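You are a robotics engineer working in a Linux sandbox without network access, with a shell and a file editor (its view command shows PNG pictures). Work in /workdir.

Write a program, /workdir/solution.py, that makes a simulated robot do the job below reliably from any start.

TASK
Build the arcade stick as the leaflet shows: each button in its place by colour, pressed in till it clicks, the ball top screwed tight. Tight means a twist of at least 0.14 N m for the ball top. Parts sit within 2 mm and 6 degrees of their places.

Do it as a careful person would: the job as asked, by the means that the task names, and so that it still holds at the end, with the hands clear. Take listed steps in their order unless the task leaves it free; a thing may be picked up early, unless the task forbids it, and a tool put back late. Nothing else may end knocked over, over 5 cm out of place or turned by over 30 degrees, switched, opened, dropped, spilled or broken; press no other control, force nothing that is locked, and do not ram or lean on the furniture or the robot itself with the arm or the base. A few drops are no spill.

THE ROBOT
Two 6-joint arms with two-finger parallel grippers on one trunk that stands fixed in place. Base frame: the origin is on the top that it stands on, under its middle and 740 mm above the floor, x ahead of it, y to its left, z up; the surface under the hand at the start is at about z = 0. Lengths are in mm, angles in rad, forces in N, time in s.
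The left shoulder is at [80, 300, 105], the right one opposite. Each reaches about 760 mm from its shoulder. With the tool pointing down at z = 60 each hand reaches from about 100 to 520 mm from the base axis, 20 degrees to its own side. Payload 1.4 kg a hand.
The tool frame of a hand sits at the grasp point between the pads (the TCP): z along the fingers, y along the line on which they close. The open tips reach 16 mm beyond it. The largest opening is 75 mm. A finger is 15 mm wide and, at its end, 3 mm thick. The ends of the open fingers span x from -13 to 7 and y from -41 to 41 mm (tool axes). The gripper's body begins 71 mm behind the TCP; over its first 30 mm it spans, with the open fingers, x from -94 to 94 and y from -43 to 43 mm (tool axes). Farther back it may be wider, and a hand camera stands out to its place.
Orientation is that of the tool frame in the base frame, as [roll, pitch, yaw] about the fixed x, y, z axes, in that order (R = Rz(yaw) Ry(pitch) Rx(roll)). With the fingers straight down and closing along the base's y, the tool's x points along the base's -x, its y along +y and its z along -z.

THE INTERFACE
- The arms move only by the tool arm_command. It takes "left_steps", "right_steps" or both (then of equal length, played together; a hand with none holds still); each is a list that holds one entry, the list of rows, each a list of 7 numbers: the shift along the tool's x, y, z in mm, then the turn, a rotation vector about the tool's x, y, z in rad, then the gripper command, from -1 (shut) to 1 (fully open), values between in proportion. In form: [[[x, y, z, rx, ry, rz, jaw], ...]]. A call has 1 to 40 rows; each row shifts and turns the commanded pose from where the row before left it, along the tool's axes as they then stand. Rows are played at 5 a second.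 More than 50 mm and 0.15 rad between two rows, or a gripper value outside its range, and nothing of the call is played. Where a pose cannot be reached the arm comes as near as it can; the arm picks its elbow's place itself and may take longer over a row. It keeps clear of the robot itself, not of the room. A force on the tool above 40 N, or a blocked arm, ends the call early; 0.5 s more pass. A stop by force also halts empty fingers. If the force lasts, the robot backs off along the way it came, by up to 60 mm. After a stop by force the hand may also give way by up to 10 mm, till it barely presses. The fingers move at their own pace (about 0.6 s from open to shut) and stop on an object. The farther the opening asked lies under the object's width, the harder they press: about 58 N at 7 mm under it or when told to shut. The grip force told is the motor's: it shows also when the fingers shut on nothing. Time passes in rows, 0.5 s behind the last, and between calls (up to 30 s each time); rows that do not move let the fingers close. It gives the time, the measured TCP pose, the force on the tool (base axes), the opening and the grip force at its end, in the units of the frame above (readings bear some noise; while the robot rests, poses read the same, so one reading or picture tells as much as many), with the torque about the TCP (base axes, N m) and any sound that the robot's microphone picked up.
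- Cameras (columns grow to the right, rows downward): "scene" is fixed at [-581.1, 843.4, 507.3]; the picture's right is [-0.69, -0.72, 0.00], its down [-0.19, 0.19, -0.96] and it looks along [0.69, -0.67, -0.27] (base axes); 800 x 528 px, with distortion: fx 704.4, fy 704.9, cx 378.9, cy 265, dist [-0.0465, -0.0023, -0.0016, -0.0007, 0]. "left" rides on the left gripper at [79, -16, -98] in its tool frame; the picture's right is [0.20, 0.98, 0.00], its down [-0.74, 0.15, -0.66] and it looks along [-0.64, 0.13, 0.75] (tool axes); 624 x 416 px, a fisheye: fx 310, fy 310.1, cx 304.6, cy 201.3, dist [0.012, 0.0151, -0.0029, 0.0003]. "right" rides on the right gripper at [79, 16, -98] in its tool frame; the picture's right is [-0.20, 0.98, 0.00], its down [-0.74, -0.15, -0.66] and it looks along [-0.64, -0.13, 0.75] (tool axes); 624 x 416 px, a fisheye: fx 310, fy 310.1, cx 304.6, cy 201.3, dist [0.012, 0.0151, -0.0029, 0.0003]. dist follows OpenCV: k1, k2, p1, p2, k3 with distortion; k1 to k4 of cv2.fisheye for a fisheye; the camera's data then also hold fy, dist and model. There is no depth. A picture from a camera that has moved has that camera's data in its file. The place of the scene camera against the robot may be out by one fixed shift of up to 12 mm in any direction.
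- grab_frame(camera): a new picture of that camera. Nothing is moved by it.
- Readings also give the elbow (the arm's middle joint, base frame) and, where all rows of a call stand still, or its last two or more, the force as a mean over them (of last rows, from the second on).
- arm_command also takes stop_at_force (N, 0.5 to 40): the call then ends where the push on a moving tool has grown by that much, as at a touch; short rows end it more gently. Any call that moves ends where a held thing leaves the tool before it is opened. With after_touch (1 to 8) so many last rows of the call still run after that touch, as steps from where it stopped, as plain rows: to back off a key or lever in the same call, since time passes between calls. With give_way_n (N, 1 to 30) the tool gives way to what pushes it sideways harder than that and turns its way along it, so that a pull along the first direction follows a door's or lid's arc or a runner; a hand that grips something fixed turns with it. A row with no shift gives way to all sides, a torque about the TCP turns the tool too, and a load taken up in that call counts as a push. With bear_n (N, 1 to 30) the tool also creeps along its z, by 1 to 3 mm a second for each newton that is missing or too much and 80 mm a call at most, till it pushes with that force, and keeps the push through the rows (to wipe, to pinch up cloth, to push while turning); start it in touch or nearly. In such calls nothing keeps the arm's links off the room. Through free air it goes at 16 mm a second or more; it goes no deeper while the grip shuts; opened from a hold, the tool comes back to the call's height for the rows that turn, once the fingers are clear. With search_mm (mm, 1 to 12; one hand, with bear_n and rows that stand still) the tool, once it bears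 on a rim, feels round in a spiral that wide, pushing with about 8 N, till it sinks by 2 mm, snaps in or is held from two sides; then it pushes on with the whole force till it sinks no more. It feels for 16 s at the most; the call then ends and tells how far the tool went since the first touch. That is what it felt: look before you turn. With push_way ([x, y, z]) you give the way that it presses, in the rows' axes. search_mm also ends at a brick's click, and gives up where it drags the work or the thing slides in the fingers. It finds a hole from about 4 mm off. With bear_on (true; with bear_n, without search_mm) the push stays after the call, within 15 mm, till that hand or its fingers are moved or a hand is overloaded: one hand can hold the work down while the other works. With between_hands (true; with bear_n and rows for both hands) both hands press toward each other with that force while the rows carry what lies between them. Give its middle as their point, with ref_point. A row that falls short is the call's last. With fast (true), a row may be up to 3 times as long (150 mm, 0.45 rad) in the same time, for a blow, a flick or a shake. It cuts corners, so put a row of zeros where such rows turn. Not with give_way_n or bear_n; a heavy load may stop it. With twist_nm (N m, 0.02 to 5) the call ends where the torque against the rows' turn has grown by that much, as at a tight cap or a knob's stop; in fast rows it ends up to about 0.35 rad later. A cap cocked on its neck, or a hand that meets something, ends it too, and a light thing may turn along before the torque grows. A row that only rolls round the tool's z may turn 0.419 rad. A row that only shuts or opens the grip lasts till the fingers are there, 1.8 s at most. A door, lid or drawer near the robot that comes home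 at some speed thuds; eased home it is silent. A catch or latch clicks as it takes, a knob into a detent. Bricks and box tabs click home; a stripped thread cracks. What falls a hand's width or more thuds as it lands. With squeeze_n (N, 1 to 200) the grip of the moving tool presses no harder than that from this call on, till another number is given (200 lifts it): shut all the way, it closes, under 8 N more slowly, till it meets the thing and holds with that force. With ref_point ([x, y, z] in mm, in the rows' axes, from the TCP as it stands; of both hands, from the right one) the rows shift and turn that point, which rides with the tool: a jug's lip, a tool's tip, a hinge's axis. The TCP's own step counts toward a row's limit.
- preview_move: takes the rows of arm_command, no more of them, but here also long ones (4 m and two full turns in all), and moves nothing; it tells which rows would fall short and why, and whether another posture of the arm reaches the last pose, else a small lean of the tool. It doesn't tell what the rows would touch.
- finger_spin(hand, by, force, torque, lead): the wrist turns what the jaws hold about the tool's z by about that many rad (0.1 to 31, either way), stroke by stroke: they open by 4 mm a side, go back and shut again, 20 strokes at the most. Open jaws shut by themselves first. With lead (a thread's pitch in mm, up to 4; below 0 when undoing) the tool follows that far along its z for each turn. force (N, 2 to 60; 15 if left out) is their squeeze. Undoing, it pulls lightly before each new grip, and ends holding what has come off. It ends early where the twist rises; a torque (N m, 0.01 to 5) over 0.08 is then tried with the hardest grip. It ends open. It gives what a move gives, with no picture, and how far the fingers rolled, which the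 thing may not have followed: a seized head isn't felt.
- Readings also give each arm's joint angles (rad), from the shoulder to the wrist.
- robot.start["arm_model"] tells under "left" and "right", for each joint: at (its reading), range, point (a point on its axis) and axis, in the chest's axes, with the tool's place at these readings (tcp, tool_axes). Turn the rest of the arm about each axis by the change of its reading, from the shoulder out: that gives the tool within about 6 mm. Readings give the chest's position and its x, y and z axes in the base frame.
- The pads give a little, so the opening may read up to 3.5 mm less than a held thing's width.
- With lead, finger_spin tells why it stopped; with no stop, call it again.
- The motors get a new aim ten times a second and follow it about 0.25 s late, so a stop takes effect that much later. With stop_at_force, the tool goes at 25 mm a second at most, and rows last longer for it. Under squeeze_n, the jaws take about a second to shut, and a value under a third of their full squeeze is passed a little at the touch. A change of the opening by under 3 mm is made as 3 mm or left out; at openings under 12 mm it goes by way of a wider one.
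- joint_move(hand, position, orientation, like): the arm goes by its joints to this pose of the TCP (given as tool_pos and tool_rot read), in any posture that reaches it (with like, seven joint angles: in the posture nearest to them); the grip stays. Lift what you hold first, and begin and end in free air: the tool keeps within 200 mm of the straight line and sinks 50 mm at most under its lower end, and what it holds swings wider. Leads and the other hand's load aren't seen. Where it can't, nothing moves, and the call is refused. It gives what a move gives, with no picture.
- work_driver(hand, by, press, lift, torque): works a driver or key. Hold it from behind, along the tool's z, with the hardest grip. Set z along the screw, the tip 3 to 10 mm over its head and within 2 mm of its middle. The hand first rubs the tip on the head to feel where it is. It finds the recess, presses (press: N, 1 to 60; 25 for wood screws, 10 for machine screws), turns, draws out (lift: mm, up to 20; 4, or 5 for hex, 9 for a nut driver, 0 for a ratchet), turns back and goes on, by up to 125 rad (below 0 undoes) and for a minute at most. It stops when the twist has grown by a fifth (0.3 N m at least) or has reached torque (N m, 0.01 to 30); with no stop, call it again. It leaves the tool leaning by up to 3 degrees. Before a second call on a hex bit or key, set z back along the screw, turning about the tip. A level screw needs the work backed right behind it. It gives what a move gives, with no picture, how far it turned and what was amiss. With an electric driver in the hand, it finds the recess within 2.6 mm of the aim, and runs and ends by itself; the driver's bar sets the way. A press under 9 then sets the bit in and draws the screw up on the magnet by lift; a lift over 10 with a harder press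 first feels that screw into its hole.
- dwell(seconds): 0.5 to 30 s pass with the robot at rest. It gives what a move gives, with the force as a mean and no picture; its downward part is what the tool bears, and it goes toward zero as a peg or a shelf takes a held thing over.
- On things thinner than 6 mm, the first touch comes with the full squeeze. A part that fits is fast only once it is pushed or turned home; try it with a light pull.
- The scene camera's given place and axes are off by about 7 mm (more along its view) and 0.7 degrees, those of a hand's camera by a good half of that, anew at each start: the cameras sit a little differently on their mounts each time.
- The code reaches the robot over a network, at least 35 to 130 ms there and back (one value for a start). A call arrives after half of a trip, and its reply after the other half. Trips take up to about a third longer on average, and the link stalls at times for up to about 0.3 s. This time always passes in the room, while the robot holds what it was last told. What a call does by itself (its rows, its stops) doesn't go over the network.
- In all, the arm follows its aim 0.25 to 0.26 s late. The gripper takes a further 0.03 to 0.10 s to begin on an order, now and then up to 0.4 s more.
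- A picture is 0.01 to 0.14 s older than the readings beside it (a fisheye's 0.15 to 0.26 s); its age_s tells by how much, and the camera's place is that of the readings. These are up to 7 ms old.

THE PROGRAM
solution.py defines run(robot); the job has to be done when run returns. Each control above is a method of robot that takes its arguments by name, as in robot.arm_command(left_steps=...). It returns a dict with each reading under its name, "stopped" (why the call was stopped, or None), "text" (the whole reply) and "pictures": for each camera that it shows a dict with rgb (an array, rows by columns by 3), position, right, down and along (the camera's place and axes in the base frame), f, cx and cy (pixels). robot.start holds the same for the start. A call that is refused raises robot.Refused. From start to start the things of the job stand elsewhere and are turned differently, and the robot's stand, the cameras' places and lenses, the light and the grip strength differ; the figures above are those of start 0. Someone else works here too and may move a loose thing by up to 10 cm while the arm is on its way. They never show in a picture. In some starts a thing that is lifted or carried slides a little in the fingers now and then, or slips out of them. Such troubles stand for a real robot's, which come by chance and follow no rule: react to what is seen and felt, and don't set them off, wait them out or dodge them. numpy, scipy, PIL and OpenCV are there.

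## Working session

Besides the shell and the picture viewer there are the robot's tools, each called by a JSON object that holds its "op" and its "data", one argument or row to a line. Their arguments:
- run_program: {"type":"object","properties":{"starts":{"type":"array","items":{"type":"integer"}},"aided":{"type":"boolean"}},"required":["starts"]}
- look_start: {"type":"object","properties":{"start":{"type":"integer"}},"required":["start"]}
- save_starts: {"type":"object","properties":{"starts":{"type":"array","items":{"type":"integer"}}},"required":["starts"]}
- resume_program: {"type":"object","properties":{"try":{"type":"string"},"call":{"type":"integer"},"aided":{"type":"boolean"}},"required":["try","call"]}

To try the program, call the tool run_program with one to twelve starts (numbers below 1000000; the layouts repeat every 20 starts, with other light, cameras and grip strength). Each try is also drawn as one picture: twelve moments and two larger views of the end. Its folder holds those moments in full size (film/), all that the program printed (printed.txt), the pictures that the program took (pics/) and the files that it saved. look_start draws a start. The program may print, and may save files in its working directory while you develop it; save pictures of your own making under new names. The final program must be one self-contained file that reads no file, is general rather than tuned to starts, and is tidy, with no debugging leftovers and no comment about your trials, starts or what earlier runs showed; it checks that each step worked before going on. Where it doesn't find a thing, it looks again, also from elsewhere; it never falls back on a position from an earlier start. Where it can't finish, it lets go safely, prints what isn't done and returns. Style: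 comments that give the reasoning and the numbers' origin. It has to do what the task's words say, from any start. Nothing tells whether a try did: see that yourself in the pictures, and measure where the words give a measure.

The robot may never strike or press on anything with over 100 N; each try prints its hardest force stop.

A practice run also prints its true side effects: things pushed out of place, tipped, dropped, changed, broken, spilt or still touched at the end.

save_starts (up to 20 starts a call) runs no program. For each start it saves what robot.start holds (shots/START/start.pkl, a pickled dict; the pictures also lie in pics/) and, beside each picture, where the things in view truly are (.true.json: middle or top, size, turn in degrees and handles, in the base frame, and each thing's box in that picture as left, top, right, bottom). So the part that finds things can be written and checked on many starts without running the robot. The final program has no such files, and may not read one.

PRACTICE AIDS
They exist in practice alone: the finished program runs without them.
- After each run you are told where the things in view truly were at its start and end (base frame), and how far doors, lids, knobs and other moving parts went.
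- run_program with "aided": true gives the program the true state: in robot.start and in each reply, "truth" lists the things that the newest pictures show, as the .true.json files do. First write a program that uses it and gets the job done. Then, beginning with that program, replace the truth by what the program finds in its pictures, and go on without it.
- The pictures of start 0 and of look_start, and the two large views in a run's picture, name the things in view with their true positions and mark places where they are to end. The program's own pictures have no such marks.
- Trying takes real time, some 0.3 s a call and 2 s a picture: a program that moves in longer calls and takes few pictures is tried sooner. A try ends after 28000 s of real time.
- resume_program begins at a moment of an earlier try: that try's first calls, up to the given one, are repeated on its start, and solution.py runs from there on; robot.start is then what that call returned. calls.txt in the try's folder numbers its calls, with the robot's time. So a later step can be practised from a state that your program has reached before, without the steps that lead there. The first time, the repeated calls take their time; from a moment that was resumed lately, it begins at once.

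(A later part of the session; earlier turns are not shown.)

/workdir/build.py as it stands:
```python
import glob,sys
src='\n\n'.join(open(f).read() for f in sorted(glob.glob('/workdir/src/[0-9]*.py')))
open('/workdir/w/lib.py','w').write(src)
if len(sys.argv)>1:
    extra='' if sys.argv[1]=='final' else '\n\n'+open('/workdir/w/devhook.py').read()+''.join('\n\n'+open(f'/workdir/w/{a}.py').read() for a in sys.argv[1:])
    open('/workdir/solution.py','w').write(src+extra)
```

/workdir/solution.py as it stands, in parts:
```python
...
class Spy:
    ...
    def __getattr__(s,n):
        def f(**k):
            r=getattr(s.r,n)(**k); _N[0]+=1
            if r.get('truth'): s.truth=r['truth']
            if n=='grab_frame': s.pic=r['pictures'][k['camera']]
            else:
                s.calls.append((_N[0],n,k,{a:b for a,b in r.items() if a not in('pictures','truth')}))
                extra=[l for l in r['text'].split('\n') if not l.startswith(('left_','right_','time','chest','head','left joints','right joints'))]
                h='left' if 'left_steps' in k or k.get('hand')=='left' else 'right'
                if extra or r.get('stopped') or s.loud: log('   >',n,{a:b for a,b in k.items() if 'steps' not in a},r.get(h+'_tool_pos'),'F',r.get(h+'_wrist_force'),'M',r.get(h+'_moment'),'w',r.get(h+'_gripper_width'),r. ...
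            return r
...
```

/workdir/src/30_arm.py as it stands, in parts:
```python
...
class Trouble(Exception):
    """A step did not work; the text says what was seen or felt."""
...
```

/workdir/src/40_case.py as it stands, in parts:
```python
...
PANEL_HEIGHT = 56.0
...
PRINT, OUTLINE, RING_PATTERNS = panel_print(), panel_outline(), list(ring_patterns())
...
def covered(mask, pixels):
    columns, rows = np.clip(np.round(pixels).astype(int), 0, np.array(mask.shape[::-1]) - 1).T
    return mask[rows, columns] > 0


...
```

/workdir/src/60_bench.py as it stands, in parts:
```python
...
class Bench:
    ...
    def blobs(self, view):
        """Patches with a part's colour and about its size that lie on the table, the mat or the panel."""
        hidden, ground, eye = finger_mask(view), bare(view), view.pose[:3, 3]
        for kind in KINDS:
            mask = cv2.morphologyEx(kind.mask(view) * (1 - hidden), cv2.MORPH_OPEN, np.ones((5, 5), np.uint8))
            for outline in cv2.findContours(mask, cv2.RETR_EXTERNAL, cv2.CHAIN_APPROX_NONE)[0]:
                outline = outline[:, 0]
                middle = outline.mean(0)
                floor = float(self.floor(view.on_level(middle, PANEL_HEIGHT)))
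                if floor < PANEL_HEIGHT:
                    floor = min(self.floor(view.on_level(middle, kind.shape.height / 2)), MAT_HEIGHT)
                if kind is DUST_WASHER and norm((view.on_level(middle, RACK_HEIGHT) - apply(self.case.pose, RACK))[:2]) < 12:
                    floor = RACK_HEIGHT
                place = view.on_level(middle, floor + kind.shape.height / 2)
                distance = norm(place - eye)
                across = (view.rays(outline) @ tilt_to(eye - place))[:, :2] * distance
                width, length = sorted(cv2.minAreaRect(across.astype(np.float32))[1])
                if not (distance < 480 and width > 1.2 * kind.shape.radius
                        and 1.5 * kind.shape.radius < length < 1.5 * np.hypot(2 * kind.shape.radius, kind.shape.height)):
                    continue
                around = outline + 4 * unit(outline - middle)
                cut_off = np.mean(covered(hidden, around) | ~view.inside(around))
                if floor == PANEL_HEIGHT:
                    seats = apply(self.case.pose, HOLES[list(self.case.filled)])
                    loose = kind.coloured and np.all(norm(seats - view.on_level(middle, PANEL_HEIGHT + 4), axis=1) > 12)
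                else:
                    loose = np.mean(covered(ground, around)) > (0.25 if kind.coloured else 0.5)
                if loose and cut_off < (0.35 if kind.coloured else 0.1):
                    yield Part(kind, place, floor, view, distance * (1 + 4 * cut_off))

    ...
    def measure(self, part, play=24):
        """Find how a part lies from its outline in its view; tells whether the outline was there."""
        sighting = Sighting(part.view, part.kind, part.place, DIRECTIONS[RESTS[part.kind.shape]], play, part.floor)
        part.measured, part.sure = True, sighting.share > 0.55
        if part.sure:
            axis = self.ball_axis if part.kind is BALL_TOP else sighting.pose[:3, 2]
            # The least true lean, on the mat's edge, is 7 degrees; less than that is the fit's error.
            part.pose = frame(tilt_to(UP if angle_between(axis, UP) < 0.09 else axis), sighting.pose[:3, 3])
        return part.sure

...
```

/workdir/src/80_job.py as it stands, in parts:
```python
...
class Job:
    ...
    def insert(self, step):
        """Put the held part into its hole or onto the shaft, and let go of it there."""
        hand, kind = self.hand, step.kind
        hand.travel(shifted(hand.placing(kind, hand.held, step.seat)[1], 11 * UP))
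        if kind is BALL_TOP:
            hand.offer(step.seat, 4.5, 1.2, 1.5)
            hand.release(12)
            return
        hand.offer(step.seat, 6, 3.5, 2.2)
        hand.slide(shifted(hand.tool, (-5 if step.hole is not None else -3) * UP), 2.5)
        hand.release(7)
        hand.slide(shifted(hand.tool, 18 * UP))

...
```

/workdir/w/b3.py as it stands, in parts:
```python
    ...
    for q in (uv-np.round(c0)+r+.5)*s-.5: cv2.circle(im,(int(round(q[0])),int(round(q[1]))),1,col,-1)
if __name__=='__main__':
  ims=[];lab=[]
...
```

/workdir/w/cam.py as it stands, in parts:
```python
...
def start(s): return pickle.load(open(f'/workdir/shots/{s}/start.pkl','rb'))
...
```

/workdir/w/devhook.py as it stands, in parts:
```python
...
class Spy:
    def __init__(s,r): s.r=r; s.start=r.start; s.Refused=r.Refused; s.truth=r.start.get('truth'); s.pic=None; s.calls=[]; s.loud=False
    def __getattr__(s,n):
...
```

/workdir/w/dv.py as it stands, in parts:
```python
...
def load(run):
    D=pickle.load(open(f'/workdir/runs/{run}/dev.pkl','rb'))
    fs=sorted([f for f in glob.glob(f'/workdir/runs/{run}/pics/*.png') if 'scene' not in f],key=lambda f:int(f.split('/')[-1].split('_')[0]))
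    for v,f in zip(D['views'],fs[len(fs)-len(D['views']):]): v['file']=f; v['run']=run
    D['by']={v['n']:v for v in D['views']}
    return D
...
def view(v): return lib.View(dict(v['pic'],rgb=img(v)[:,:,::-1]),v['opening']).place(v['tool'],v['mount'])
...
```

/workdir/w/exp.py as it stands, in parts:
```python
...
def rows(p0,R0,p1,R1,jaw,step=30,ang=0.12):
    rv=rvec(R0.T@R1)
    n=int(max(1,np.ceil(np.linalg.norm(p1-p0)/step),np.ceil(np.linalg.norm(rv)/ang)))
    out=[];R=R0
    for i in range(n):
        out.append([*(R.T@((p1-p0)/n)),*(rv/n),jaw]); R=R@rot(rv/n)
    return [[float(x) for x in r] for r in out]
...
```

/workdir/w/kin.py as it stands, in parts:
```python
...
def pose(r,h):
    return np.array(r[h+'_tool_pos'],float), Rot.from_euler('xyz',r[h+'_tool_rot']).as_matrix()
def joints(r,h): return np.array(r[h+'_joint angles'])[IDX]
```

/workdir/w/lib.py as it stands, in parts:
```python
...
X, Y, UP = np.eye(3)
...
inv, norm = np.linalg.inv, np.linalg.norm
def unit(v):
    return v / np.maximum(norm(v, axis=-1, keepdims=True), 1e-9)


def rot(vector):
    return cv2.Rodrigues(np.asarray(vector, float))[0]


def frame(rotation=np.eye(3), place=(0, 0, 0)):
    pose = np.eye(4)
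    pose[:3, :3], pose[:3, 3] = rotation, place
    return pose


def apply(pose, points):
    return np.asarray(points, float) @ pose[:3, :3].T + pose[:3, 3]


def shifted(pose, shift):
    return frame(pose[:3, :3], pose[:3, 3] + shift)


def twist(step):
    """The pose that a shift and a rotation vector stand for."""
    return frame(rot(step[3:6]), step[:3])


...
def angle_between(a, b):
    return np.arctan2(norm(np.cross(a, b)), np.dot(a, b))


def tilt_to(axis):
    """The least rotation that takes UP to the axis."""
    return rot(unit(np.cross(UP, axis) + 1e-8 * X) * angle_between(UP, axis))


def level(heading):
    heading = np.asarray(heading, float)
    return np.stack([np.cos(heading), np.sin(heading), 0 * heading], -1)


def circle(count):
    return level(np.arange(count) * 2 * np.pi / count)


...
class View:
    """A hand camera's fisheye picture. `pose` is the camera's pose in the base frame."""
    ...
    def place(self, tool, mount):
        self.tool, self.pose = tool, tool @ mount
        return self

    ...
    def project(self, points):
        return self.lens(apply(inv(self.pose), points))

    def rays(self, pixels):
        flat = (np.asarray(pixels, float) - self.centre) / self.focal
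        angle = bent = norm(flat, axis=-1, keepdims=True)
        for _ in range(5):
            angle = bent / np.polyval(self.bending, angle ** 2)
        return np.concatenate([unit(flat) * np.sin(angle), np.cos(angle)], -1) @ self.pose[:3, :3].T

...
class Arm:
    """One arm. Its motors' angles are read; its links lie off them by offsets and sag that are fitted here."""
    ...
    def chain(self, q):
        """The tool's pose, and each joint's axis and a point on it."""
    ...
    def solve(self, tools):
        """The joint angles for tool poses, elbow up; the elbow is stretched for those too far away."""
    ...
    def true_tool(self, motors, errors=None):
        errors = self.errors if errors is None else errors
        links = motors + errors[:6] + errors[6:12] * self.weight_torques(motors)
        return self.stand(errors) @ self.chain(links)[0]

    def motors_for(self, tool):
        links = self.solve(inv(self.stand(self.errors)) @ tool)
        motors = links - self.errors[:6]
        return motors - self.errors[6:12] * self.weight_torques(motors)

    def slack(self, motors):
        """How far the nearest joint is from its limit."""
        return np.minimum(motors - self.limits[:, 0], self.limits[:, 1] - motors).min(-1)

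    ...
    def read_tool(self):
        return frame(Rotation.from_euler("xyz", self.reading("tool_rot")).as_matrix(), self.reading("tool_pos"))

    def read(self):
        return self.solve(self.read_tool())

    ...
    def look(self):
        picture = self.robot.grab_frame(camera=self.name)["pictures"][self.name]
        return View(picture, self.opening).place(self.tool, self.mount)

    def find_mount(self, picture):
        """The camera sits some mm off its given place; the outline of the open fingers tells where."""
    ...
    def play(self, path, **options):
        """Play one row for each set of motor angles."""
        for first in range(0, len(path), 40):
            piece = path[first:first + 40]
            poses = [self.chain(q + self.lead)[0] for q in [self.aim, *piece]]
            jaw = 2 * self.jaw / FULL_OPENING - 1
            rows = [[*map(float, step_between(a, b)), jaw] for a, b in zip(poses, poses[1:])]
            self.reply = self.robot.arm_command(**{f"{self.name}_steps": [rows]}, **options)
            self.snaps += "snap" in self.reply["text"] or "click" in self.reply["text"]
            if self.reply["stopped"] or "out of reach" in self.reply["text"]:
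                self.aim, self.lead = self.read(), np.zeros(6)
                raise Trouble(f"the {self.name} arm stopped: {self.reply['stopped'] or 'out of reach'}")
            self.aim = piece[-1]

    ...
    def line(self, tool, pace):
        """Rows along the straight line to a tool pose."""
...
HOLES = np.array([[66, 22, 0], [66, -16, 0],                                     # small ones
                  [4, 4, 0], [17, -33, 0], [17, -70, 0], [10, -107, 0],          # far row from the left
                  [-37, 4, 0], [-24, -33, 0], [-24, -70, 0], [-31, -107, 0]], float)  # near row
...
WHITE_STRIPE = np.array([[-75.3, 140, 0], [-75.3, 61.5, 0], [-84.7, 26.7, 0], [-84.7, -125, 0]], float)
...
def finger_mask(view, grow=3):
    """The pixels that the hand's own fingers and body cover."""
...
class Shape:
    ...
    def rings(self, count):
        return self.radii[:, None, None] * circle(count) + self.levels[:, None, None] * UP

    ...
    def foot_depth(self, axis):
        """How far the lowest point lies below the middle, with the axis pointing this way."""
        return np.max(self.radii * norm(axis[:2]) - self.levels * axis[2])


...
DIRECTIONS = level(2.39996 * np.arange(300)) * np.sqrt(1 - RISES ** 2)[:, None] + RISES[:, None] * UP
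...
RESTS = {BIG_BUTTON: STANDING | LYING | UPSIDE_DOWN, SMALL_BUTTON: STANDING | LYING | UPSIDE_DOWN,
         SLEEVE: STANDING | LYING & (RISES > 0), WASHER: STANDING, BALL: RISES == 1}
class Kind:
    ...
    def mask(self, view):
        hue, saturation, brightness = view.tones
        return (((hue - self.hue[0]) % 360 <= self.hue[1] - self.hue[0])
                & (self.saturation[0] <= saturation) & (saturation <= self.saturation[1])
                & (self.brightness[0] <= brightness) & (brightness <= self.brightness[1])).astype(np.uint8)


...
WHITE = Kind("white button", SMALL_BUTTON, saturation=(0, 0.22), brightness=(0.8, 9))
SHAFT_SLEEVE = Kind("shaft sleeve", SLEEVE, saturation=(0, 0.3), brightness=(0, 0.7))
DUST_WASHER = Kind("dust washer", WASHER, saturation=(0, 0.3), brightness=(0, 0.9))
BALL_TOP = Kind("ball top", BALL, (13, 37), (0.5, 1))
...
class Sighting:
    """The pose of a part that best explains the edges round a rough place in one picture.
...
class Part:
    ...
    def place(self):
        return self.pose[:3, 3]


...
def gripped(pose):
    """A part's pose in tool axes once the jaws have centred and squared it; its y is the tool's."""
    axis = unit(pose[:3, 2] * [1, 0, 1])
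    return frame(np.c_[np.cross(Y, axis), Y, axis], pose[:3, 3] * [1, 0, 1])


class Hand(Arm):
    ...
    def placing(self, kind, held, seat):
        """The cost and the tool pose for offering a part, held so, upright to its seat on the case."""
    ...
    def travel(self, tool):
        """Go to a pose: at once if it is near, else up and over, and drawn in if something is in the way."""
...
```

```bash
            except (Trouble, self.robot.Refused) as trouble:
                print(f"{step.kind.name}: {trouble}")
                self.recover(step)
        raise Trouble("too many tries")


def run(robot):
    job, left = Job(robot), list(STEPS)
    try:
        job.prepare()
        while left:
            job.do(left[0])
            left.pop(0)
    except (Trouble, robot.Refused) as trouble:
        print(f"Stopped: {trouble}. Not done: {', '.join(step.kind.name for step in left)}.")
    job.hand.park()
E
python3 - <<'E'
s=open('/workdir/src/50_shapes.py').read()
a=s.index('def refit')
s=s[:a]+'''def outline_fit(view, kind, pose, spread, reaches):
    """Fit a part's outer outline, over the panel, near a pose given in tool axes."""
    hidden = finger_mask(view, 2)

    def edges(placed):
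        points, tangents, facing = kind.shape.contour(inv(placed)[:3, 3], outer=True)
        use = ~covered(hidden, view.lens(apply(placed, points)))
        return points[use], tangents[use], facing[use], kind.contrast

    return Fit(view, edges, inv(view.pose) @ view.tool @ pose, spread, reaches)


def refit(view, kind, held):
    """A held part's pose in tool axes, corrected by its outline: it may have slid or pivoted in the fingers."""
    fit = outline_fit(view, kind, held, [0.15, 1, 3, 0.01, 0.01, 0.01], (4, 3, 2, 2))
    return inv(view.tool) @ view.pose @ fit.pose
'''
open('/workdir/src/50_shapes.py','w').write(s)
s=open('/workdir/src/70_hand.py').read()
s=s.replace("self.kind, self.held = kind, gripped(pose)","self.kind, self.held, self.taken = kind, gripped(pose), gripped(pose)").replace("refit(view, self.kind, self.held)","refit(view, self.kind, self.taken)")
open('/workdir/src/70_hand.py','w').write(s)
E
cat > w/trace.py <<'E'
def _truth(robot,name,p):
    T=robot.truth or []
    for t in T:
        if 'case' in t['name']: robot.tcase=frame(rot(np.radians(t['yaw']+90)*UP),[t['centre'][0],t['centre'][1],56])
    c=robot.__dict__.get('tcase')
    L=[t for t in T if name in t['name']]
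    if c is None or not L: return None,None
    t=min(L,key=lambda t:norm(apply(inv(c),t['centre'])-p))
    return apply(inv(c),t['centre']),t
def _wrap(cls,name,after=None,before=None):
    f=getattr(cls,name)
    def g(self,*a,**k):
        if before: before(self,*a,**k)
        try: r=f(self,*a,**k)
        except Trouble as e:
            if not hasattr(e,'told'): e.told=1; log('TROUBLE in',name,e)
            raise
        if after: after(self,r,*a,**k)
        return r
    setattr(cls,name,g)
_J=[]; _REC=[]
def _r(v,n=1): return np.round(v,n).tolist()
def _hp(h,T):
    q=h.motors_for(T); return f"{h.name[0].upper()} {_r(T[:3,3],0)} pitch {np.arcsin(-T[2,0]):.2f} roll {np.arcsin(T[2,1]):.2f} j6 {q[5]:.1f} slack {h.slack(q):.2f}"
def _ax(T): a=unit(np.r_[-T[:2,0],0]); return np.array([a,np.cross(UP,a),UP])
_wrap(Job,'__init__',lambda s,r,*a:_J.append(s))
def _prep(s,r):
    log('case',_r(s.case.pose[:3,3]),'leaflet',_r(apply(inv(s.case.pose),s.bench.leaflet[:3,3])),_r(np.degrees(s.bench.leaflet[1,0])),'true',_truth(s.robot,'leaflet',UP)[0],'clutter',len(s.bench.clutter),'spots',len(s.bench.spots))
    for h in s.hands: log(h.name,_r(h.errors[:12]*1000,0),_r(h.errors[12:15]),_r(h.errors[15:17]*1000,0))
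    log('parts',len(s.bench.parts),[(p.kind.name[:6],*_r(p.place[:2],0)) for p in s.bench.parts])
_wrap(Job,'prepare',_prep)
def _do(s,step): s.robot.tag=(step.kind.name,step.hole); log('=====',step.kind.name,step.hole,'t',s.hand.reply.get('time'))
_wrap(Job,'do',before=_do)
_Sinit=Sighting.__init__
def _S2(s,*a,**k): _Sinit(s,*a,**k); Sighting.last=s
Sighting.__init__=_S2
def _meas(s,r,part,*a,**k):
    v=part.view; C=s.case.pose; p=apply(inv(C),part.place); rb=_J[0].robot; keep=rb.truth
    rec=[x for x in _VIEWS if x['n']==v.n][0]; rb.truth=rec['truth']; t,T=_truth(rb,part.kind.name,p); rb.truth=keep; g=Sighting.last
    _REC.append(dict(what='measure',n=v.n,kind=part.kind.name,pose=part.pose,raw=g.pose,floor=part.floor,case=C,tool=v.tool,true=t,tilt=T and T['tilt'],sure=r))
    log(f' meas v{v.n} d{norm(part.place-v.pose[:3,3]):.0f}',r,f'{g.score:.0f} {g.share:.2f}',_r(part.place,0),f'tilt {np.degrees(angle_between(g.pose[:3,2],UP)):.0f}/{T and T["tilt"]}','err',t is not None and _r(_ax(v.tool)@(p-t)))
_wrap(Bench,'measure',_meas)
_wrap(Hand,'travel',before=lambda s,T:log(' travel',_hp(s,T)))
_wrap(Hand,'grip',lambda s,r,*a:log(' grip',s.opening,_r(s.held[:3,3]),_r(s.held[:3,2],2),'F',_r(s.reading('wrist_force'))))
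_wrap(Job,'fetch',lambda s,r,*a:r or log(' NOT DIRECT'))
_wrap(Job,'in_place',lambda s,r,step:log(' in_place',r,_truth(s.robot,step.kind.name,step.seat)[0]))
_wrap(Job,'press',lambda s,r,step:log(' pressed'))
for _n in ('set_down','insert','screw','recover'): _wrap(Job,_n,before=lambda s,*a,_n=_n:log(' ',_n))
_wrap(Job,'search',before=lambda s,*a:log(' SEARCH'))
_of=outline_fit
def outline_fit(*a,**k):
    f=_of(*a,**k); outline_fit.last=f; return f
def _loc(s,r):
    C,P=r; t,T=_truth(s.robot,s.kind.name,P[:3,3]); f=outline_fit.last; B=_ax(inv(C)@s.tool)
    seat=min([x.seat for x in STEPS],key=lambda x:norm((x-P[:3,3])[:2]))
    _REC.append(dict(what='locate',n=_VIEWS[-1]['n'],kind=s.kind.name,taken=s.taken,held=s.held,case=C,part=P,true=t,tilt=T and T['tilt'],filled=set(s.bench.case.filled)))
    log(f'  loc {f.share:.2f} foot',_r(B@(apply(P,s.kind.shape.foot)-seat)),'slid',_r(step_between(s.taken,s.held)[:3]),f'tilt {np.degrees(angle_between(P[:3,2],UP)):.0f}/{T and T["tilt"]}','err',t is not None and _r(B@(P[:3,3]-t)),'Fz',s.reading('wrist_force')[2])
_wrap(Hand,'locate',_loc)
_wrap(Job,'ball_height',lambda s,r,*a:log('  ball',r and round(r,1),round(outline_fit.last.share,2),_truth(s.robot,'ball',SHAFT)[0],'Mz',[c[3][s.hand.name+'_moment'][2] for c,d in zip(s.robot.calls[-25:],s.robot.calls[-26:]) if d[2].get('squeeze_n',200)<100]))
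_run=run
def run(robot):
    robot=Spy(robot)
    try: _run(robot)
    except Exception: log(_tb.format_exc()); print(_tb.format_exc()[-400:])
    log('END',_J[0].hand.reply.get('time'))
    dev_save(robot,case=_J[0].case.pose,rec=_REC,errors={h.name:h.errors for h in _J[0].hands})
E
python3 build.py trace; python3 -c "import ast;ast.parse(open('solution.py').read())"; grep -h "snap\|left the\|leaves\|thud" runs/00[789]*/dev.txt | cut -c1-330 | sed 's/.* w //' | sort | uniq | head
```

```text
0.0 43.4 ['heard: snap'] 
0.0 46.3 ['heard: snap'] 
```

```bash
cd /workdir/w && cat > mock.py <<'E'
"""crude offline stand-in: python3 mock.py START [option ...]"""
import sys,os,types,time,numpy as np,cv2,cam
cv2.setNumThreads(1)
import lib as L
from lib import frame,rot,apply,inv,norm,unit,UP,X,Y,level,circle,tilt_to
COL={'teal':(25,130,135),'yellow':(215,175,35),'red':(190,45,40),'purple':(110,65,150),'white':(215,215,210),'sleeve':(28,28,28),'washer':(48,46,48),'ball':(215,110,35)}
SH={'white':L.SMALL_BUTTON,'sleeve':L.SLEEVE,'washer':L.WASHER,'ball':L.BALL}
def texture():
    s=8; t=np.full((190*s,290*s,3),68,np.uint8); P=lambda p:(int(((p[1]+145)*s-.5)*16),int(((p[0]+95)*s-.5)*16))
    def disc(p,r,c): cv2.circle(t,P(p),int(r*s*16),c,-1,cv2.LINE_AA,4)
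    for h,r in zip(L.HOLES,L.HOLE_RADII): disc(h,r+3.2,(200,)*3); disc(h,r,(8,)*3)
    disc(L.SHAFT,27.3,(200,)*3); disc(L.SHAFT,25,(100,100,110))
    for a,b in zip(L.WHITE_STRIPE,L.WHITE_STRIPE[1:]): cv2.line(t,P(a),P(b),(200,)*3,25,cv2.LINE_AA,4)
    return (cv2.GaussianBlur((t/255).astype(np.float32)**2.2,(0,0),2.5)**(1/2.2)*255).astype(np.uint8)
class Refused(Exception): pass
class Mock:
    Refused=Refused
    def __init__(s,n,opts):
        s.rng=r=np.random.default_rng(n); s.s0=cam.start(n%20); T=cam.truth(n%20); s.tex=texture(); s.t=0; s.opts=opts; s.k=0
        g=lambda w:[np.array(t['centre'],float) for t in T if w in t['name']]
        s.case=g('case')[0]; s.case[2]=56; s.leaf=g('leaflet')[0]*[1,1,0]-[96,0,0]; s.parts=[]
        for t in T:
            for c in COL:
                if c in t['name'].split(): s.parts.append(types.SimpleNamespace(c=c,name=t['name'],shape=SH.get(c,L.BIG_BUTTON),pose=frame(rot(np.radians(t['tilt'])*level(np.radians(t['yaw']))),t['centre']),at=None,done=0))
        for c,k in dict(teal=2,yellow=2,red=2,purple=2,white=2,sleeve=1,washer=1,ball=1).items():
            if sum(p.c==c for p in s.parts)<k:
                off={'sleeve':[-154,170,-50],'washer':[-105,220,-44]}.get(c,[-100,-270,-36]); print('missing',c)
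                s.parts.append(types.SimpleNamespace(c=c,name={'sleeve':'shaft sleeve','washer':'dust washer'}.get(c,c+' button'),shape=SH.get(c,L.BIG_BUTTON),pose=frame(rot(1.57*Y*(c=='sleeve')),s.case+off),at=None,done=0))
        for p in s.parts:
            if 'lying' in opts and p.c not in('washer','ball'): p.pose[:3,:3]=rot(r.choice([1.57,1.57,3.14])*level(r.uniform(0,7))); s.rest(p)
        s.arms={}
        for h in('left','right'):
            a=L.Arm(types.SimpleNamespace(start=s.s0),h); a.find_mount(s.s0['pictures'][h])
            a.errors=r.normal(size=18)*np.r_[.008,.01,.02,.04,.04,.04,0,.0003,.001,.002,.005,0,7,3,2,.004,.008,0]; a.cmd=a.read_tool(); a.q=a.read(); a.w=75.; a.load=None; a.F=0; a.M=0; a.sq=200; s.arms[h]=a
        s.start=dict(s.s0,truth=s.truth())
        v=L.View(s.s0['pictures']['left'],75); s.rays={h:L.View(s.s0['pictures'][h],75).rays(np.stack(np.meshgrid(np.arange(624),np.arange(416)),-1)).astype(np.float32) for h in s.arms}
    def truth(s): return [dict(name=p.name,centre=p.pose[:3,3].round(1).tolist(),tilt=round(np.degrees(L.angle_between(p.pose[:3,2],UP)))) for p in s.parts]+[dict(name='case',centre=list(s.case),yaw=-90),dict(name='leaflet',centre=list(s.leaf+[96,0,0]))]
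    def floor(s,p): d=np.abs(p-s.case)[:2]; return 56 if np.all(d<[95,145]) else 4 if np.all(d<[140,320]) else 0
    def rest(s,p):
        z=p.pose[:3,2]
        if p.c!='ball': z=UP*np.sign(z[2]) if abs(z[2])>.8 or p.c=='washer' else unit(z*[1,1,0])
        p.pose=frame(tilt_to(z),np.r_[p.pose[:2,3],s.floor(p.pose[:3,3])+p.shape.foot_depth(z)])
    def reply(s,text='',stopped=None):
        r=dict(stopped=stopped,text='time\n'+text if text else 'time',time=round(s.t,1),truth=s.truth())
        for h,a in s.arms.items():
            T=a.chain(a.q)[0]; r.update({h+'_tool_pos':T[:3,3].round(1).tolist(),h+'_tool_rot':L.Rotation.from_matrix(T[:3,:3]).as_euler('xyz').round(3).tolist(),h+'_gripper_width':round(a.w,1),h+'_wrist_force':[0,0,round(a.F,1)],h+'_moment':[0,0,a.M],h+'_grasp_force':0})
        return r
    def arm_command(s,left_steps=None,right_steps=None,squeeze_n=None):
        a=s.arms['left' if left_steps else 'right']; rows=np.array((left_steps or right_steps)[0]); text=''; s.t+=.2*len(rows)+.6; a.sq=squeeze_n or a.sq
        assert 1<=len(rows)<=40 and np.isfinite(rows).all()
        if norm(rows[:,:3],axis=1).max()>50 or norm(rows[:,3:6],axis=1).max()>.15: print('!!ROW TOO LONG'); raise Refused('row too long')
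        noise=s.rng.normal(size=6)*[.0008,.0005,.0005,.001,.001,.001]
        for row in rows:
            T0=a.true_tool(a.q); a.cmd=a.cmd@L.twist(row); q=a.solve(a.cmd)
            if a.slack(q)<-.03: text='out of reach'; a.cmd=a.chain(a.q)[0]; break
            T=a.true_tool(q+noise); w=(row[6]+1)*37.5; up=0; p=a.load; tip=apply(T,[-2.5,0,15.5]); a.M=0
            if p and p.at is None:
                f=apply(T@a.held,p.shape.foot*np.sign((T@a.held)[2,2]))-s.case; ok=abs((T@a.held)[2,2])>.98
                if norm((f-L.SHAFT)[:2])<8 and f[2]>20: up=(35-(2.5 if p.c=='ball' else 9.5)*(ok and (norm((f-L.SHAFT)[:2])<(1.3 if p.c=='ball' else 2.2) or a.inside)))-f[2]; a.inside=f[2]+max(up,0)<34
                elif np.all(np.abs(f[:2])<[95,145]): up=-f[2]-24*(ok and (norm((f-L.HOLES)[:,:2],axis=1).min()<1.7 or a.inside)); a.inside=f[2]+max(up,0)<-1
                if 'slip' in s.opts and f[2]>30 and s.rng.random()<.02:
                    p.pose=frame(rot(s.rng.normal(size=3)*2),p.pose[:3,3]); s.rest(p); a.load=None; a.w=0; a.cmd=a.chain(a.q)[0]; return s.reply(stopped='the held thing left the tool')
            for b in s.parts:
                if a.w<3 and isinstance(b.at,int) and norm((tip-b.pose[:3,3])[:2])<10:
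                    up=65-tip[2]
                    if up>7 and not b.done: b.done=1; text='heard: snap'
            a.F=max(up,0)*1.6; a.q=a.motors_for(L.shifted(T,max(up,0)*UP)); T=a.true_tool(a.q)
            if p and p.at is None: p.pose=T@a.held
            if p and p.at=='shaft':
                p.pose[2,3]=max(99,p.pose[2,3]+(T[:3,:3]@T0[:3,:3].T)[1,0]/6.28); a.M=.05+(p.pose[2,3]==99)*a.sq*.016; p.done=p.done or a.M>.3
            if p and w>a.w+1:
                a.load=None; f=p.pose[:3,3]-s.case
                if p.at is None and a.inside:
                    if 'button' in p.name: p.at=int(norm((f-L.HOLES)[:,:2],axis=1).argmin()); p.pose=frame(place=s.case+L.HOLES[p.at]-7.5*UP)
                    else: p.at='shaft'; p.pose=frame(place=s.case+L.SHAFT+{'ball':49,'sleeve':13,'washer':1.2}[p.c]*UP); p.done=p.c!='ball'
                elif p.at is None: s.rest(p)
            if not a.load:
                for b in s.parts:
                    g=apply(inv(T)@b.pose,b.shape.grip*UP*(b.c!='sleeve'))
                    if w<2*b.shape.radius<a.w and abs(g[0]+2.5)<12 and abs(g[1])<a.w/2-b.shape.radius+1 and -10<g[2]<18:
                        a.load=b; a.held=L.gripped(inv(T)@b.pose) if b.c!='ball' else frame((inv(T)@b.pose)[:3,:3],g*[1,0,1]); a.inside=False
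                a.w=2*a.load.shape.radius-.4 if a.load else w
        return s.reply(text)
    def grab_frame(s,camera):
        a=s.arms[camera]; pic=dict(s.s0['pictures'][camera]); v=L.View(pic,a.w).place(a.true_tool(a.q),a.mount); e=v.pose[:3,3]
        R=s.rays[camera]@v.pose[:3,:3].T.astype(np.float32); dz=np.minimum(R[...,2:],-1e-3); at=lambda z:(e-s.case).astype(np.float32)+R*np.float32(z-e[2])/dz
        im=np.empty((416,624,3),np.uint8); im[:]=(85,135,100); g=at(0); im[(g[...,0]+s.case[0]>730)|(np.abs(g[...,1]-50)>650)]=(170,168,160); im[norm(g[...,:2]-[-15,476],axis=-1)<90]=COL['yellow']
        im[np.all(np.abs(at(4)[...,:2])<[140,320],-1)]=(35,110,175)
        def poly(P,c,hull=False):
            if not hull: P=np.vstack([np.linspace(p,q,12) for p,q in zip(P,np.roll(P,-1,0))])
            if (apply(inv(v.pose),P)[:,2]<0).all(): return
            px=(v.project(P)*16).astype(np.int32); cv2.fillPoly(im,[cv2.convexHull(px) if hull else px],tuple(map(float,c)),cv2.LINE_8,4)
        poly(s.leaf+np.array([[0,-210,0],[0,210,0],[96,210,265],[96,-210,265]]),(200,192,175))
        def box():
            C=np.array([[1,1,0],[1,-1,0],[-1,-1,0],[-1,1,0]])*[95,145,0]+s.case
            for p,q in zip(C,np.roll(C,-1,0)): poly(np.array([p,q,q-52*UP,p-52*UP]),(75,90,105))
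            g=at(56); m=np.all(np.abs(g[...,:2])<[95,145],-1); im[m]=cv2.remap(s.tex,(g[...,1]+145)*8-.5,(g[...,0]+95)*8-.5,cv2.INTER_LINEAR,borderMode=1)[m]
        def part(p):
            d=norm(p.pose[:3,3]-e); G=p.shape.rings(48); G=G*(1-.45*d/310/np.array([p.shape.radius]*2+[p.shape.height/2])); G=apply(p.pose,G)
            if isinstance(p.at,int): G[...,2]=np.maximum(G[...,2],56)
            for k in sorted(range(len(G)-1),key=lambda k:-norm(G[k:k+2].mean((0,1))-e)): poly(G[k:k+2].reshape(-1,3),np.array(COL[p.c])*(1 if p.c=='ball' else [.8,.8,.8,.9,1,.85,.7,1,1][k]),True)
        P=sorted(s.parts,key=lambda p:-norm(p.pose[:3,3]-e))
        [part(p) for p in P if p.pose[2,3]<45]; box(); [part(p) for p in P if p.pose[2,3]>=45]
        im[L.finger_mask(v,0)>0]=45
        im=cv2.GaussianBlur((im/255).astype(np.float32)**2.2,(0,0),.7)**(1/2.2)*255; pic['rgb']=np.clip(im+s.rng.normal(size=(416,624,1))*2,0,255).astype(np.uint8)
        s.k+=1; cv2.imwrite(f'pics/{s.k:03d}_{camera}.png',pic['rgb'][...,::-1])
        return dict(s.reply(),pictures={camera:pic})
if __name__=='__main__':
    n=int(sys.argv[1]); d=f'/workdir/runs/m{n}'; os.system(f'rm -rf {d}; mkdir -p {d}/pics'); os.chdir(d); m=Mock(n,sys.argv[2:]); G={}
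    exec(compile(open('/workdir/solution.py').read(),'/workdir/solution.py','exec'),G); t=time.time(); G['run'](m)
    print('MOCK',n,'undone',[(p.c,p.at) for p in m.parts if not p.done],f'sim {m.t:.0f}s pics {m.k} cpu {time.time()-t:.0f}s')
E
export OMP_NUM_THREADS=1 OPENBLAS_NUM_THREADS=1; timeout 500 python3 mock.py 0; cut -c1-260 ../runs/m0/dev.txt | head -50
```

```text
missing sleeve
36, in prepare
    self.bench.map_out(views)
    ~~~~~~~~~~~~~~~~~~^^^^^^^
  File "/workdir/solution.py", line 875, in map_out
    seen = view.inside(pixels) & ~covered(finger_mask(view), pixels) & (norm(PLAN - view.pose[:3, 3], axis=-1) < 520)
           ~~~~~~~~~~~~~~~~~~~~^~~~~~~~~~~~~~~~~~~~~~~~~~~~~~~~~~~~~
ValueError: operands could not be broadcast together with shapes (288,544) (544,288) 

[59 11s] Traceback (most recent call last):
  File "/workdir/solution.py", line 1550, in run
    try: _run(robot)
         ~~~~^^^^^^^
  File "/workdir/solution.py", line 1450, in run
    job.prepare()
    ~~~~~~~~~~~^^
  File "/workdir/solution.py", line 1501, in g
    try: r=f(self,*a,**k)
           ~^^^^^^^^^^^^^
  File "/workdir/solution.py", line 1236, in prepare
    self.bench.map_out(views)
    ~~~~~~~~~~~~~~~~~~^^^^^^^
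  File "/workdir/solution.py", line 875, in map_out
    seen = view.inside(pixels) & ~covered(finger_mask(view), pixels) & (norm(PLAN - view.pose[:3, 3], axis=-1) < 520)
           ~~~~~~~~~~~~~~~~~~~~^~~~~~~~~~~~~~~~~~~~~~~~~~~~~~~~~~~~~
ValueError: operands could not be broadcast together with shapes (288,544) (544,288) 

[59 11s] END 92.2Traceback (most recent call last):
  File "/workdir/w/mock.py", line 110, in <module>
    exec(compile(open('/workdir/solution.py').read(),'/workdir/solution.py','exec'),G); t=time.time(); G['run'](m)
                                                                                                       ~~~~~~~~^^^
  File "/workdir/solution.py", line 1553, in run
    dev_save(robot,case=_J[0].case.pose,rec=_REC,errors={h.name:h.errors for h in _J[0].hands})
    ~~~~~~~~^^^^^^^^^^^^^^^^^^^^^^^^^^^^^^^^^^^^^^^^^^^^^^^^^^^^^^^^^^^^^^^^^^^^^^^^^^^^^^^^^^^
  File "/workdir/solution.py", line 1485, in dev_save
    def dev_save(robot,**k): _pk.dump(dict(views=_VIEWS,calls=robot.calls,start={a:b for a,b in robot.start.items() if a!='pictures'},**k),open('dev.pkl','wb'))
                             ~~~~~~~~^^^^^^^^^^^^^^^^^^^^^^^^^^^^^^^^^^^^^^^^^^^^^^^^^^^^^^^^^^^^^^^^^^^^^^^^^^^^^^^^^^^^^^^^^^^^^^^^^^^^^^^^^^^^^^^^^^^^^^^^^^^
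AttributeError: Can't get local object 'Spy.__getattr__.<locals>.f'
```

```bash
cd /workdir && python3 - <<'E'
s=open('src/40_case.py').read()
s=s.replace('''    columns, rows = np.clip(np.round(pixels).astype(int), 0, np.array(mask.shape[::-1]) - 1).T
    return mask[rows, columns] > 0''','''    cells = np.clip(np.round(pixels).astype(int), 0, np.array(mask.shape[::-1]) - 1)
    return mask[cells[..., 1], cells[..., 0]] > 0''')
open('src/40_case.py','w').write(s)
s=open('w/devhook.py').read()
s=s.replace("s.loud=False","s.loud=False; s.tag='prep'")
open('w/devhook.py','w').write(s)
E
cat > w/m.sh <<'E'
export OMP_NUM_THREADS=1 OPENBLAS_NUM_THREADS=1
cd /workdir/w; timeout 550 python3 mock.py "$@" 2>&1 | tail -${N:-8}
E
python3 build.py trace; sh w/m.sh 0;  cut -c1-260 runs/m0/dev.txt | head -44; wc -l src/*
```

```text
dust washer: it is never where it was last seen
dust washer: it is never where it was last seen
dust washer: it is never where it was last seen
dust washer: it is never where it was last seen
dust washer: it is never where it was last seen
dust washer: it is never where it was last seen
Stopped: too many tries. Not done: dust washer, ball top.
MOCK 0 undone [('washer', None), ('ball', None)] sim 6919s pics 2423 cpu 306s
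[59 12s] case [361.2, -14.6, 56.0] leaflet [176.3, 0.3, -56.0] -1.0 true [275.   0. -56.] clutter 64 spots 417
[59 12s] left [-3.0, -4.0, 14.0, 2.0, -22.0, 15.0, 0.0, 0.0, -0.0, -2.0, -1.0, -0.0] [-3.2, -0.6, -1.8] [-2.0, -3.0]
[59 12s] right [-1.0, 8.0, 3.0, 53.0, -27.0, 14.0, 0.0, -0.0, -1.0, -1.0, -1.0, 0.0] [3.2, 0.6, 0.3] [1.0, 4.0]
[59 12s] parts 14 [('shaft ', 209.0, 155.0), ('shaft ', 258.0, 205.0), ('dust w', 257.0, 206.0), ('teal b', 509.0, 105.0), ('teal b', 416.0, 185.0), ('red bu', 332.0, 256.0), ('white ', 401.0, 243.0), ('purple', 503.0, 239.0), ('purple', 315.0, -205.0), ('red 
[59 12s] ===== white button 0 t 92.2
[59 12s]  meas v8 d338 True 81 0.86 [400.0, 243.0, 22.0] tilt 4/0 err [0.5, -0.5, 2.5]
[59 12s]  meas v39 d400 True 69 0.77 [558.0, -373.0, 15.0] tilt 5/0 err [-0.2, -1.0, -0.9]
[59 12s]  travel R [553.0, -372.0, 63.0] pitch 0.30 roll 0.00 j6 -0.1 slack 0.30
[61 13s]  meas v61 d156 True 95 0.90 [557.0, -373.0, 16.0] tilt 0/0 err [0.5, 0.2, -0.1]
[63 13s]  meas v63 d134 True 86 0.88 [557.0, -373.0, 17.0] tilt 0/0 err [0.6, 0.2, 1.3]
[64 13s]  grip 26.0 [-0.2, 0.0, 15.3] [-0.3, 0.0, -0.96] F [0.0, 0.0, 0.0]
[65 13s]   insert
[65 13s]  travel R [424.0, 4.0, 98.0] pitch 0.30 roll 0.00 j6 0.1 slack 0.37
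[67 13s]   loc 0.93 foot [-0.7, -0.0, 9.9] slid [-0.1, -0.1, -0.3] tilt 0/0 err [0.7, -0.2, -0.5] Fz 0.0
[69 13s]   loc 0.87 foot [-0.0, -1.3, 4.9] slid [-0.0, -0.2, -0.3] tilt 0/0 err [0.7, -0.2, -0.5] Fz 0.0
[71 13s]   loc 0.89 foot [0.6, 0.8, 5.0] slid [-0.1, -0.1, -0.3] tilt 0/0 err [0.7, -0.1, -0.5] Fz 0.0
[73 14s]   loc 0.89 foot [-0.5, -0.1, 4.9] slid [-0.1, -0.2, -0.3] tilt 0/0 err [0.6, -0.1, -0.5] Fz 0.0
[75 14s]   loc 0.64 foot [-0.3, -0.4, -5.4] slid [-0.0, -0.3, -0.3] tilt 0/0 err [0.6, -0.3, -0.5] Fz 0.0
[78 14s]  travel R [422.0, 2.0, 95.0] pitch 0.30 roll 0.00 j6 0.1 slack 0.41
[80 14s]  in_place True [66.  22.  -7.5]
[80 14s]  travel R [422.0, 2.0, 87.0] pitch 0.30 roll 0.00 j6 0.1 slack 0.44
[83 14s]    > arm_command {} [425.3, 13.5, 84.3] F [0, 0, np.float64(12.0)] M [0, 0, 0] w 0.0 0 ['heard: snap'] 
[84 14s]  pressed
[84 14s] ===== white button 1 t 125.2
[85 14s]  travel L [394.0, 244.0, 70.0] pitch 0.40 roll 0.00 j6 -0.1 slack 0.84
[87 14s]  meas v87 d164 True 93 0.90 [400.0, 243.0, 19.0] tilt 1/0 err [0.2, -0.5, -0.6]
[87 15s]  travel L [395.0, 244.0, 67.0] pitch 0.40 roll 0.00 j6 -0.1 slack 0.85
[89 15s]  meas v89 d161 True 86 0.87 [400.0, 243.0, 19.0] tilt 1/0 err [0.2, -0.4, -0.6]
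[91 15s]  meas v91 d141 True 94 0.93 [400.0, 243.0, 20.0] tilt 0/0 err [0.1, -0.5, -0.4]
[92 15s]  grip 26.0 [1.2, -0.0, 16.1] [-0.39, -0.0, -0.92] F [0.0, 0.0, 0.0]
[93 15s]   insert
[93 15s]  travel L [423.0, -27.0, 98.0] pitch 0.40 roll 0.00 j6 -0.1 slack 0.40
[95 15s]   loc 0.88 foot [-0.3, 0.6, 10.9] slid [0.0, 0.1, -0.0] tilt 0/0 err [0.4, 0.0, -0.3] Fz 0.0
[97 15s]   loc 0.84 foot [-0.5, 0.2, 4.6] slid [0.0, 0.1, -0.1] tilt 0/0 err [0.3, 0.1, -0.3] Fz 0.0
[99 16s]   loc 0.66 foot [0.3, 0.0, -5.8] slid [-0.0, 0.2, -0.1] tilt 0/0 err [0.4, 0.2, -0.3] Fz 0.0
[102 16s]  travel L [421.0, -24.0, 94.0] pitch 0.40 roll 0.00 j6 -0.1 slack 0.45
[104 16s]  in_place True [ 66.  -16.   -7.5]
[104 16s]  travel L [422.0, -26.0, 87.0] pitch 0.30 roll 0.00 j6 -0.1 slack 0.21
[107 16s]    > arm_command {} [432.6, -22.5, 82.5] F [0, 0, np.float64(11.3)] M [0, 0, 0] w 0.0 0 ['heard: snap'] 
[108 16s]  pressed
[108 16s] ===== teal button 2 t 157.4
[108 16s]  meas v89 d292 True 38 0.68 [510.0, 106.0, 16.0] tilt 171/14 err [1.4, -0.5, -3.2]
[108 16s]  meas v89 d184 True 94 0.87 [415.0, 186.0, 19.0] tilt 0/0 err [0.1, -0.5, -0.5]
[108 17s]  travel L [411.0, 187.0, 67.0] pitch 0.30 roll 0.00 j6 0.0 slack 0.69
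   63 src/10_geometry.py
  123 src/20_view.py
  207 src/30_arm.py
  178 src/40_case.py
  196 src/50_shapes.py
  159 src/60_bench.py
  233 src/70_hand.py
  283 src/80_job.py
 1442 total
```

```bash
cd /workdir; cat > w/sh.sh <<'E'
# sh.sh RUN FROM-pattern NLINES
sed -n "/${2:-case}/,\$p" /workdir/runs/$1/dev.txt | sed "s/^\[\([0-9]*\) [0-9]*s\]/\1/; s/np.float64//g; s/  */ /g; s/\.0\([],]\)/\1/g; s/, / /g; s/-0\([] ]\)/0\1/g" | cut -c1-${W:-170} | head -${3:-40}
E
grep "TROUBLE\|=====\|NOT\|SEARCH" runs/m0/dev.txt | head -24 | cut -c1-100; sh w/sh.sh m0 "== shaft" 36
```

```text
[59 12s] ===== white button 0 t 92.2
[84 14s] ===== white button 1 t 125.2
[108 16s] ===== teal button 2 t 157.4
[129 18s] ===== yellow button 3 t 182.2
[153 21s] ===== red button 4 t 217.6
[176 23s] ===== purple button 5 t 243.8
[199 26s] ===== red button 6 t 269.2
[221 28s] ===== purple button 7 t 297.8
[242 29s] ===== yellow button 8 t 323.8
[266 31s] ===== teal button 9 t 355.4
[294 34s] ===== shaft sleeve None t 397.6
[302 35s] TROUBLE in travel a pose is out of the right arm's reach
[330 37s] ===== dust washer None t 467.0
[330 37s]  SEARCH
[383 40s]  SEARCH
[436 43s]  SEARCH
[489 46s]  SEARCH
[542 49s]  SEARCH
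[595 51s]  SEARCH
[648 54s]  SEARCH
[701 57s]  SEARCH
[754 60s]  SEARCH
[807 63s]  SEARCH
[860 65s] TROUBLE in fetch it is never where it was last seen
294 ===== shaft sleeve None t 397.6
294 meas v4 d355 True 53 0.94 [208 156 6] tilt 88/90 err [-0.2 0.5 0.4]
294 meas v6 d343 False -5 0.35 [258 205 16] tilt 30/90 err [-69.7 3.5 10.5]
295 travel R [202 156 52] pitch -0.50 roll -0.00 j6 1.6 slack 0.44
298 meas v298 d167 True 39 1.00 [208 156 6] tilt 88/90 err [-0.2 -0.2 -0.2]
300 meas v300 d135 True 39 1.00 [208 157 7] tilt 90/90 err [-0.4 -0.8 0.6]
301 grip 11.8 [-0.7 0 15.2] [0.88 0 0.47] F [0 0 0]
302 insert
302 travel R [371 73 108] pitch -1.08 roll 0.00 j6 0.4 slack -1.67
302 TROUBLE in travel a pose is out of the right arm's reach
302 recover
302 set_down
302 travel R [129 10 53] pitch -0.66 roll 0.00 j6 -0.9 slack 0.26
308 travel R [352 68 129] pitch 0.40 roll 0.00 j6 -0.1 slack 0.47
310 in_place False [-240.6 23.8 -49.9]
310 meas v308 d169 True 39 1.00 [121 10 5] tilt 88/90 err [0.1 -0.3 -1]
311 travel L [127 10 53] pitch -0.53 roll 0.00 j6 0.9 slack 0.29
313 meas v313 d173 True 38 1.00 [121 10 7] tilt 88/90 err [0.3 -0.2 0.5]
315 meas v315 d142 True 38 1.00 [121 10 6] tilt 90/90 err [0.1 -0.6 0.2]
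316 grip 11.8 [-1.4 0 15.7] [-0.86 0 -0.51] F [0 0 0]
317 insert
317 travel L [345 81 121] pitch 1.04 roll 0.00 j6 0.1 slack 0.65
319 loc 1.00 foot [0.8 0.6 12.7] slid [0 0 0.2] tilt 0/180 err [0.1 0.1 0] Fz 0.0
321 loc 1.00 foot [-0.6 -0.6 4.1] slid [0 0 0.2] tilt 0/180 err [0.1 0 -0.1] Fz 0.0
323 loc 1.00 foot [-0.1 -0.4 5.1] slid [0 0 0.2] tilt 0/180 err [0 0 0] Fz 0.0
325 loc 1.00 foot [-0.3 -0.1 -6.1] slid [0 0 0.2] tilt 0/180 err [-0.3 -0.1 0] Fz 0.0
328 travel L [351 77 129] pitch 0.30 roll 0.00 j6 0.1 slack 0.45
330 in_place True [-4. 88. 13.]
330 ===== dust washer None t 467.0
330 meas v298 d176 False 17 0.51 [257 205 12] tilt 1/0 err [0 0.4 -0.2]
330 SEARCH
343 meas v335 d348 False 17 0.51 [257 206 12] tilt 6/0 err [0.1 -0.1 -0.2]
381 travel L [252 209 56] pitch 0.30 roll 0.00 j6 -0.1 slack 0.72
383 meas v383 d160 False 17 0.51 [255 206 12] tilt 0/0 err [-1.7 -0.6 -0.2]
383 SEARCH
396 meas v388 d348 False 17 0.51 [257 206 12] tilt 3/0 err [0.2 0.1 -0.2]
```

```bash
cd /workdir && python3 - <<'E'
s=open('src/60_bench.py').read()
s=s.replace('''                if not (distance < 480 and width > 1.2 * kind.shape.radius
''','''                if not (distance < 480 and 1.2 < width / kind.shape.radius < 3.2
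''')
s=s.replace('''        sighting = Sighting(part.view, part.kind, part.place, DIRECTIONS[RESTS[part.kind.shape]], play, part.floor)
''','''        hidden = finger_mask(part.view)
        if part.floor < PANEL_HEIGHT:
            cv2.fillPoly(hidden, [part.view.project(apply(self.case.pose, OUTLINE[0])).astype(np.int32)], 1)
        sighting = Sighting(part.view, part.kind, part.place, DIRECTIONS[RESTS[part.kind.shape]], play, part.floor, hidden)
''')
open('src/60_bench.py','w').write(s)
s=open('src/80_job.py').read()
s=s.replace('''        hand.travel(shifted(hand.placing(kind, hand.held, step.seat)[1], 11 * UP))
''','''        cost, tool = hand.placing(kind, hand.held, step.seat)
        if cost == np.inf:
            raise Trouble("held as it is, it cannot be brought to its place")
        hand.travel(shifted(tool, 11 * UP))
''')
open('src/80_job.py','w').write(s)
s=open('w/mock.py').read()
s=s.replace("        P=sorted(s.parts","            if p.c=='washer': poly(apply(p.pose,7*circle(30)+.8*UP),(35,110,175) if p.pose[2,3]<40 else (75,75,75),True)\n        P=sorted(s.parts")
open('w/mock.py','w').write(s)
E
python3 build.py trace; (sh w/m.sh 1 & sh w/m.sh 6; wait);  sh w/sh.sh m6 "== ball" 36
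```

```text
Traceback (most recent call last):
  File "/workdir/w/mock.py", line 110, in <module>
    n=int(sys.argv[1]); d=f'/workdir/runs/m{n}'; os.system(f'rm -rf {d}; mkdir -p {d}/pics'); os.chdir(d); m=Mock(n,sys.argv[2:]); G={}
                                                                                                             ~~~~^^^^^^^^^^^^^^^^
  File "/workdir/w/mock.py", line 21, in __init__
    s.case=g('case')[0]; s.case[2]=56; s.leaf=g('leaflet')[0]*[1,1,0]-[96,0,0]; s.parts=[]
                                              ~~~~~~~~~~~~^^^
IndexError: list index out of range
Traceback (most recent call last):
  File "/workdir/w/mock.py", line 110, in <module>
    n=int(sys.argv[1]); d=f'/workdir/runs/m{n}'; os.system(f'rm -rf {d}; mkdir -p {d}/pics'); os.chdir(d); m=Mock(n,sys.argv[2:]); G={}
                                                                                                             ~~~~^^^^^^^^^^^^^^^^
  File "/workdir/w/mock.py", line 21, in __init__
    s.case=g('case')[0]; s.case[2]=56; s.leaf=g('leaflet')[0]*[1,1,0]-[96,0,0]; s.parts=[]
                                              ~~~~~~~~~~~~^^^
IndexError: list index out of rangesed: can't read /workdir/runs/m6/dev.txt: No such file or directory
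```

```bash
cd /workdir && sed -i "s/s.leaf=g('leaflet')\[0\]/s.leaf=(g('leaflet')+[s.case+[275,0,0]])[0]/" w/mock.py; (sh w/m.sh 1 & sh w/m.sh 6; wait);  sh w/sh.sh m6 "== ball" 36
```

```text
MOCK 6 undone [] sim 660s pics 124 cpu 41s
MOCK 1 undone [] sim 663s pics 126 cpu 41s
320 ===== ball top None t 434.0
320 meas v130 d184 True 67 1.00 [371 -106 21] tilt 1/0 err [0.1 0.5 -0.4]
320 travel L [370 -103 55] pitch 0.30 roll 0.00 j6 -0.4 slack 0.17
322 meas v322 d147 True 64 0.99 [371 -107 21] tilt 1/0 err [0.5 0.2 0.2]
324 meas v324 d125 True 37 1.00 [370 -107 21] tilt 1/0 err [-0.2 -0.1 0.2]
325 grip 34.1 [-1.9 0 2.3] [-0.3 0 -0.96] F [0 0 0]
326 insert
326 travel L [346 172 121] pitch 0.30 roll 0.00 j6 -0.2 slack 0.51
328 loc 1.00 foot [0.3 0.4 10] slid [0 0.1 -0.8] tilt 0/0 err [0.4 0.2 -0.2] Fz 0.0
330 loc 1.00 foot [0.2 0 5.1] slid [0 0.1 -0.8] tilt 0/0 err [0.4 0.1 -0.3] Fz 0.0
332 loc 1.00 foot [0.5 -0.5 -2.7] slid [0 0.1 -0.8] tilt 0/0 err [0.3 0.2 -0.2] Fz 2.2
333 screw
333 travel L [345 173 118] pitch 0.30 roll 0.00 j6 -0.2 slack 0.52
335 ball 49.0 1.0 [-4. 88. 49.] Mz [0]
361 ball 47.3 0.93 [-4. 88. 47.3] Mz [(0.05) (0.05) (0.05) (0.05) (0.05) (0.05)]
386 ball 45.5 0.99 [-4. 88. 45.6] Mz [(0.05) (0.05) (0.05) (0.05) (0.05) (0.05)]
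411 ball 43.8 0.98 [-4. 88. 43.9] Mz [(0.05) (0.05) (0.05) (0.05) (0.05) (0.05)]
428 END 660.4
```

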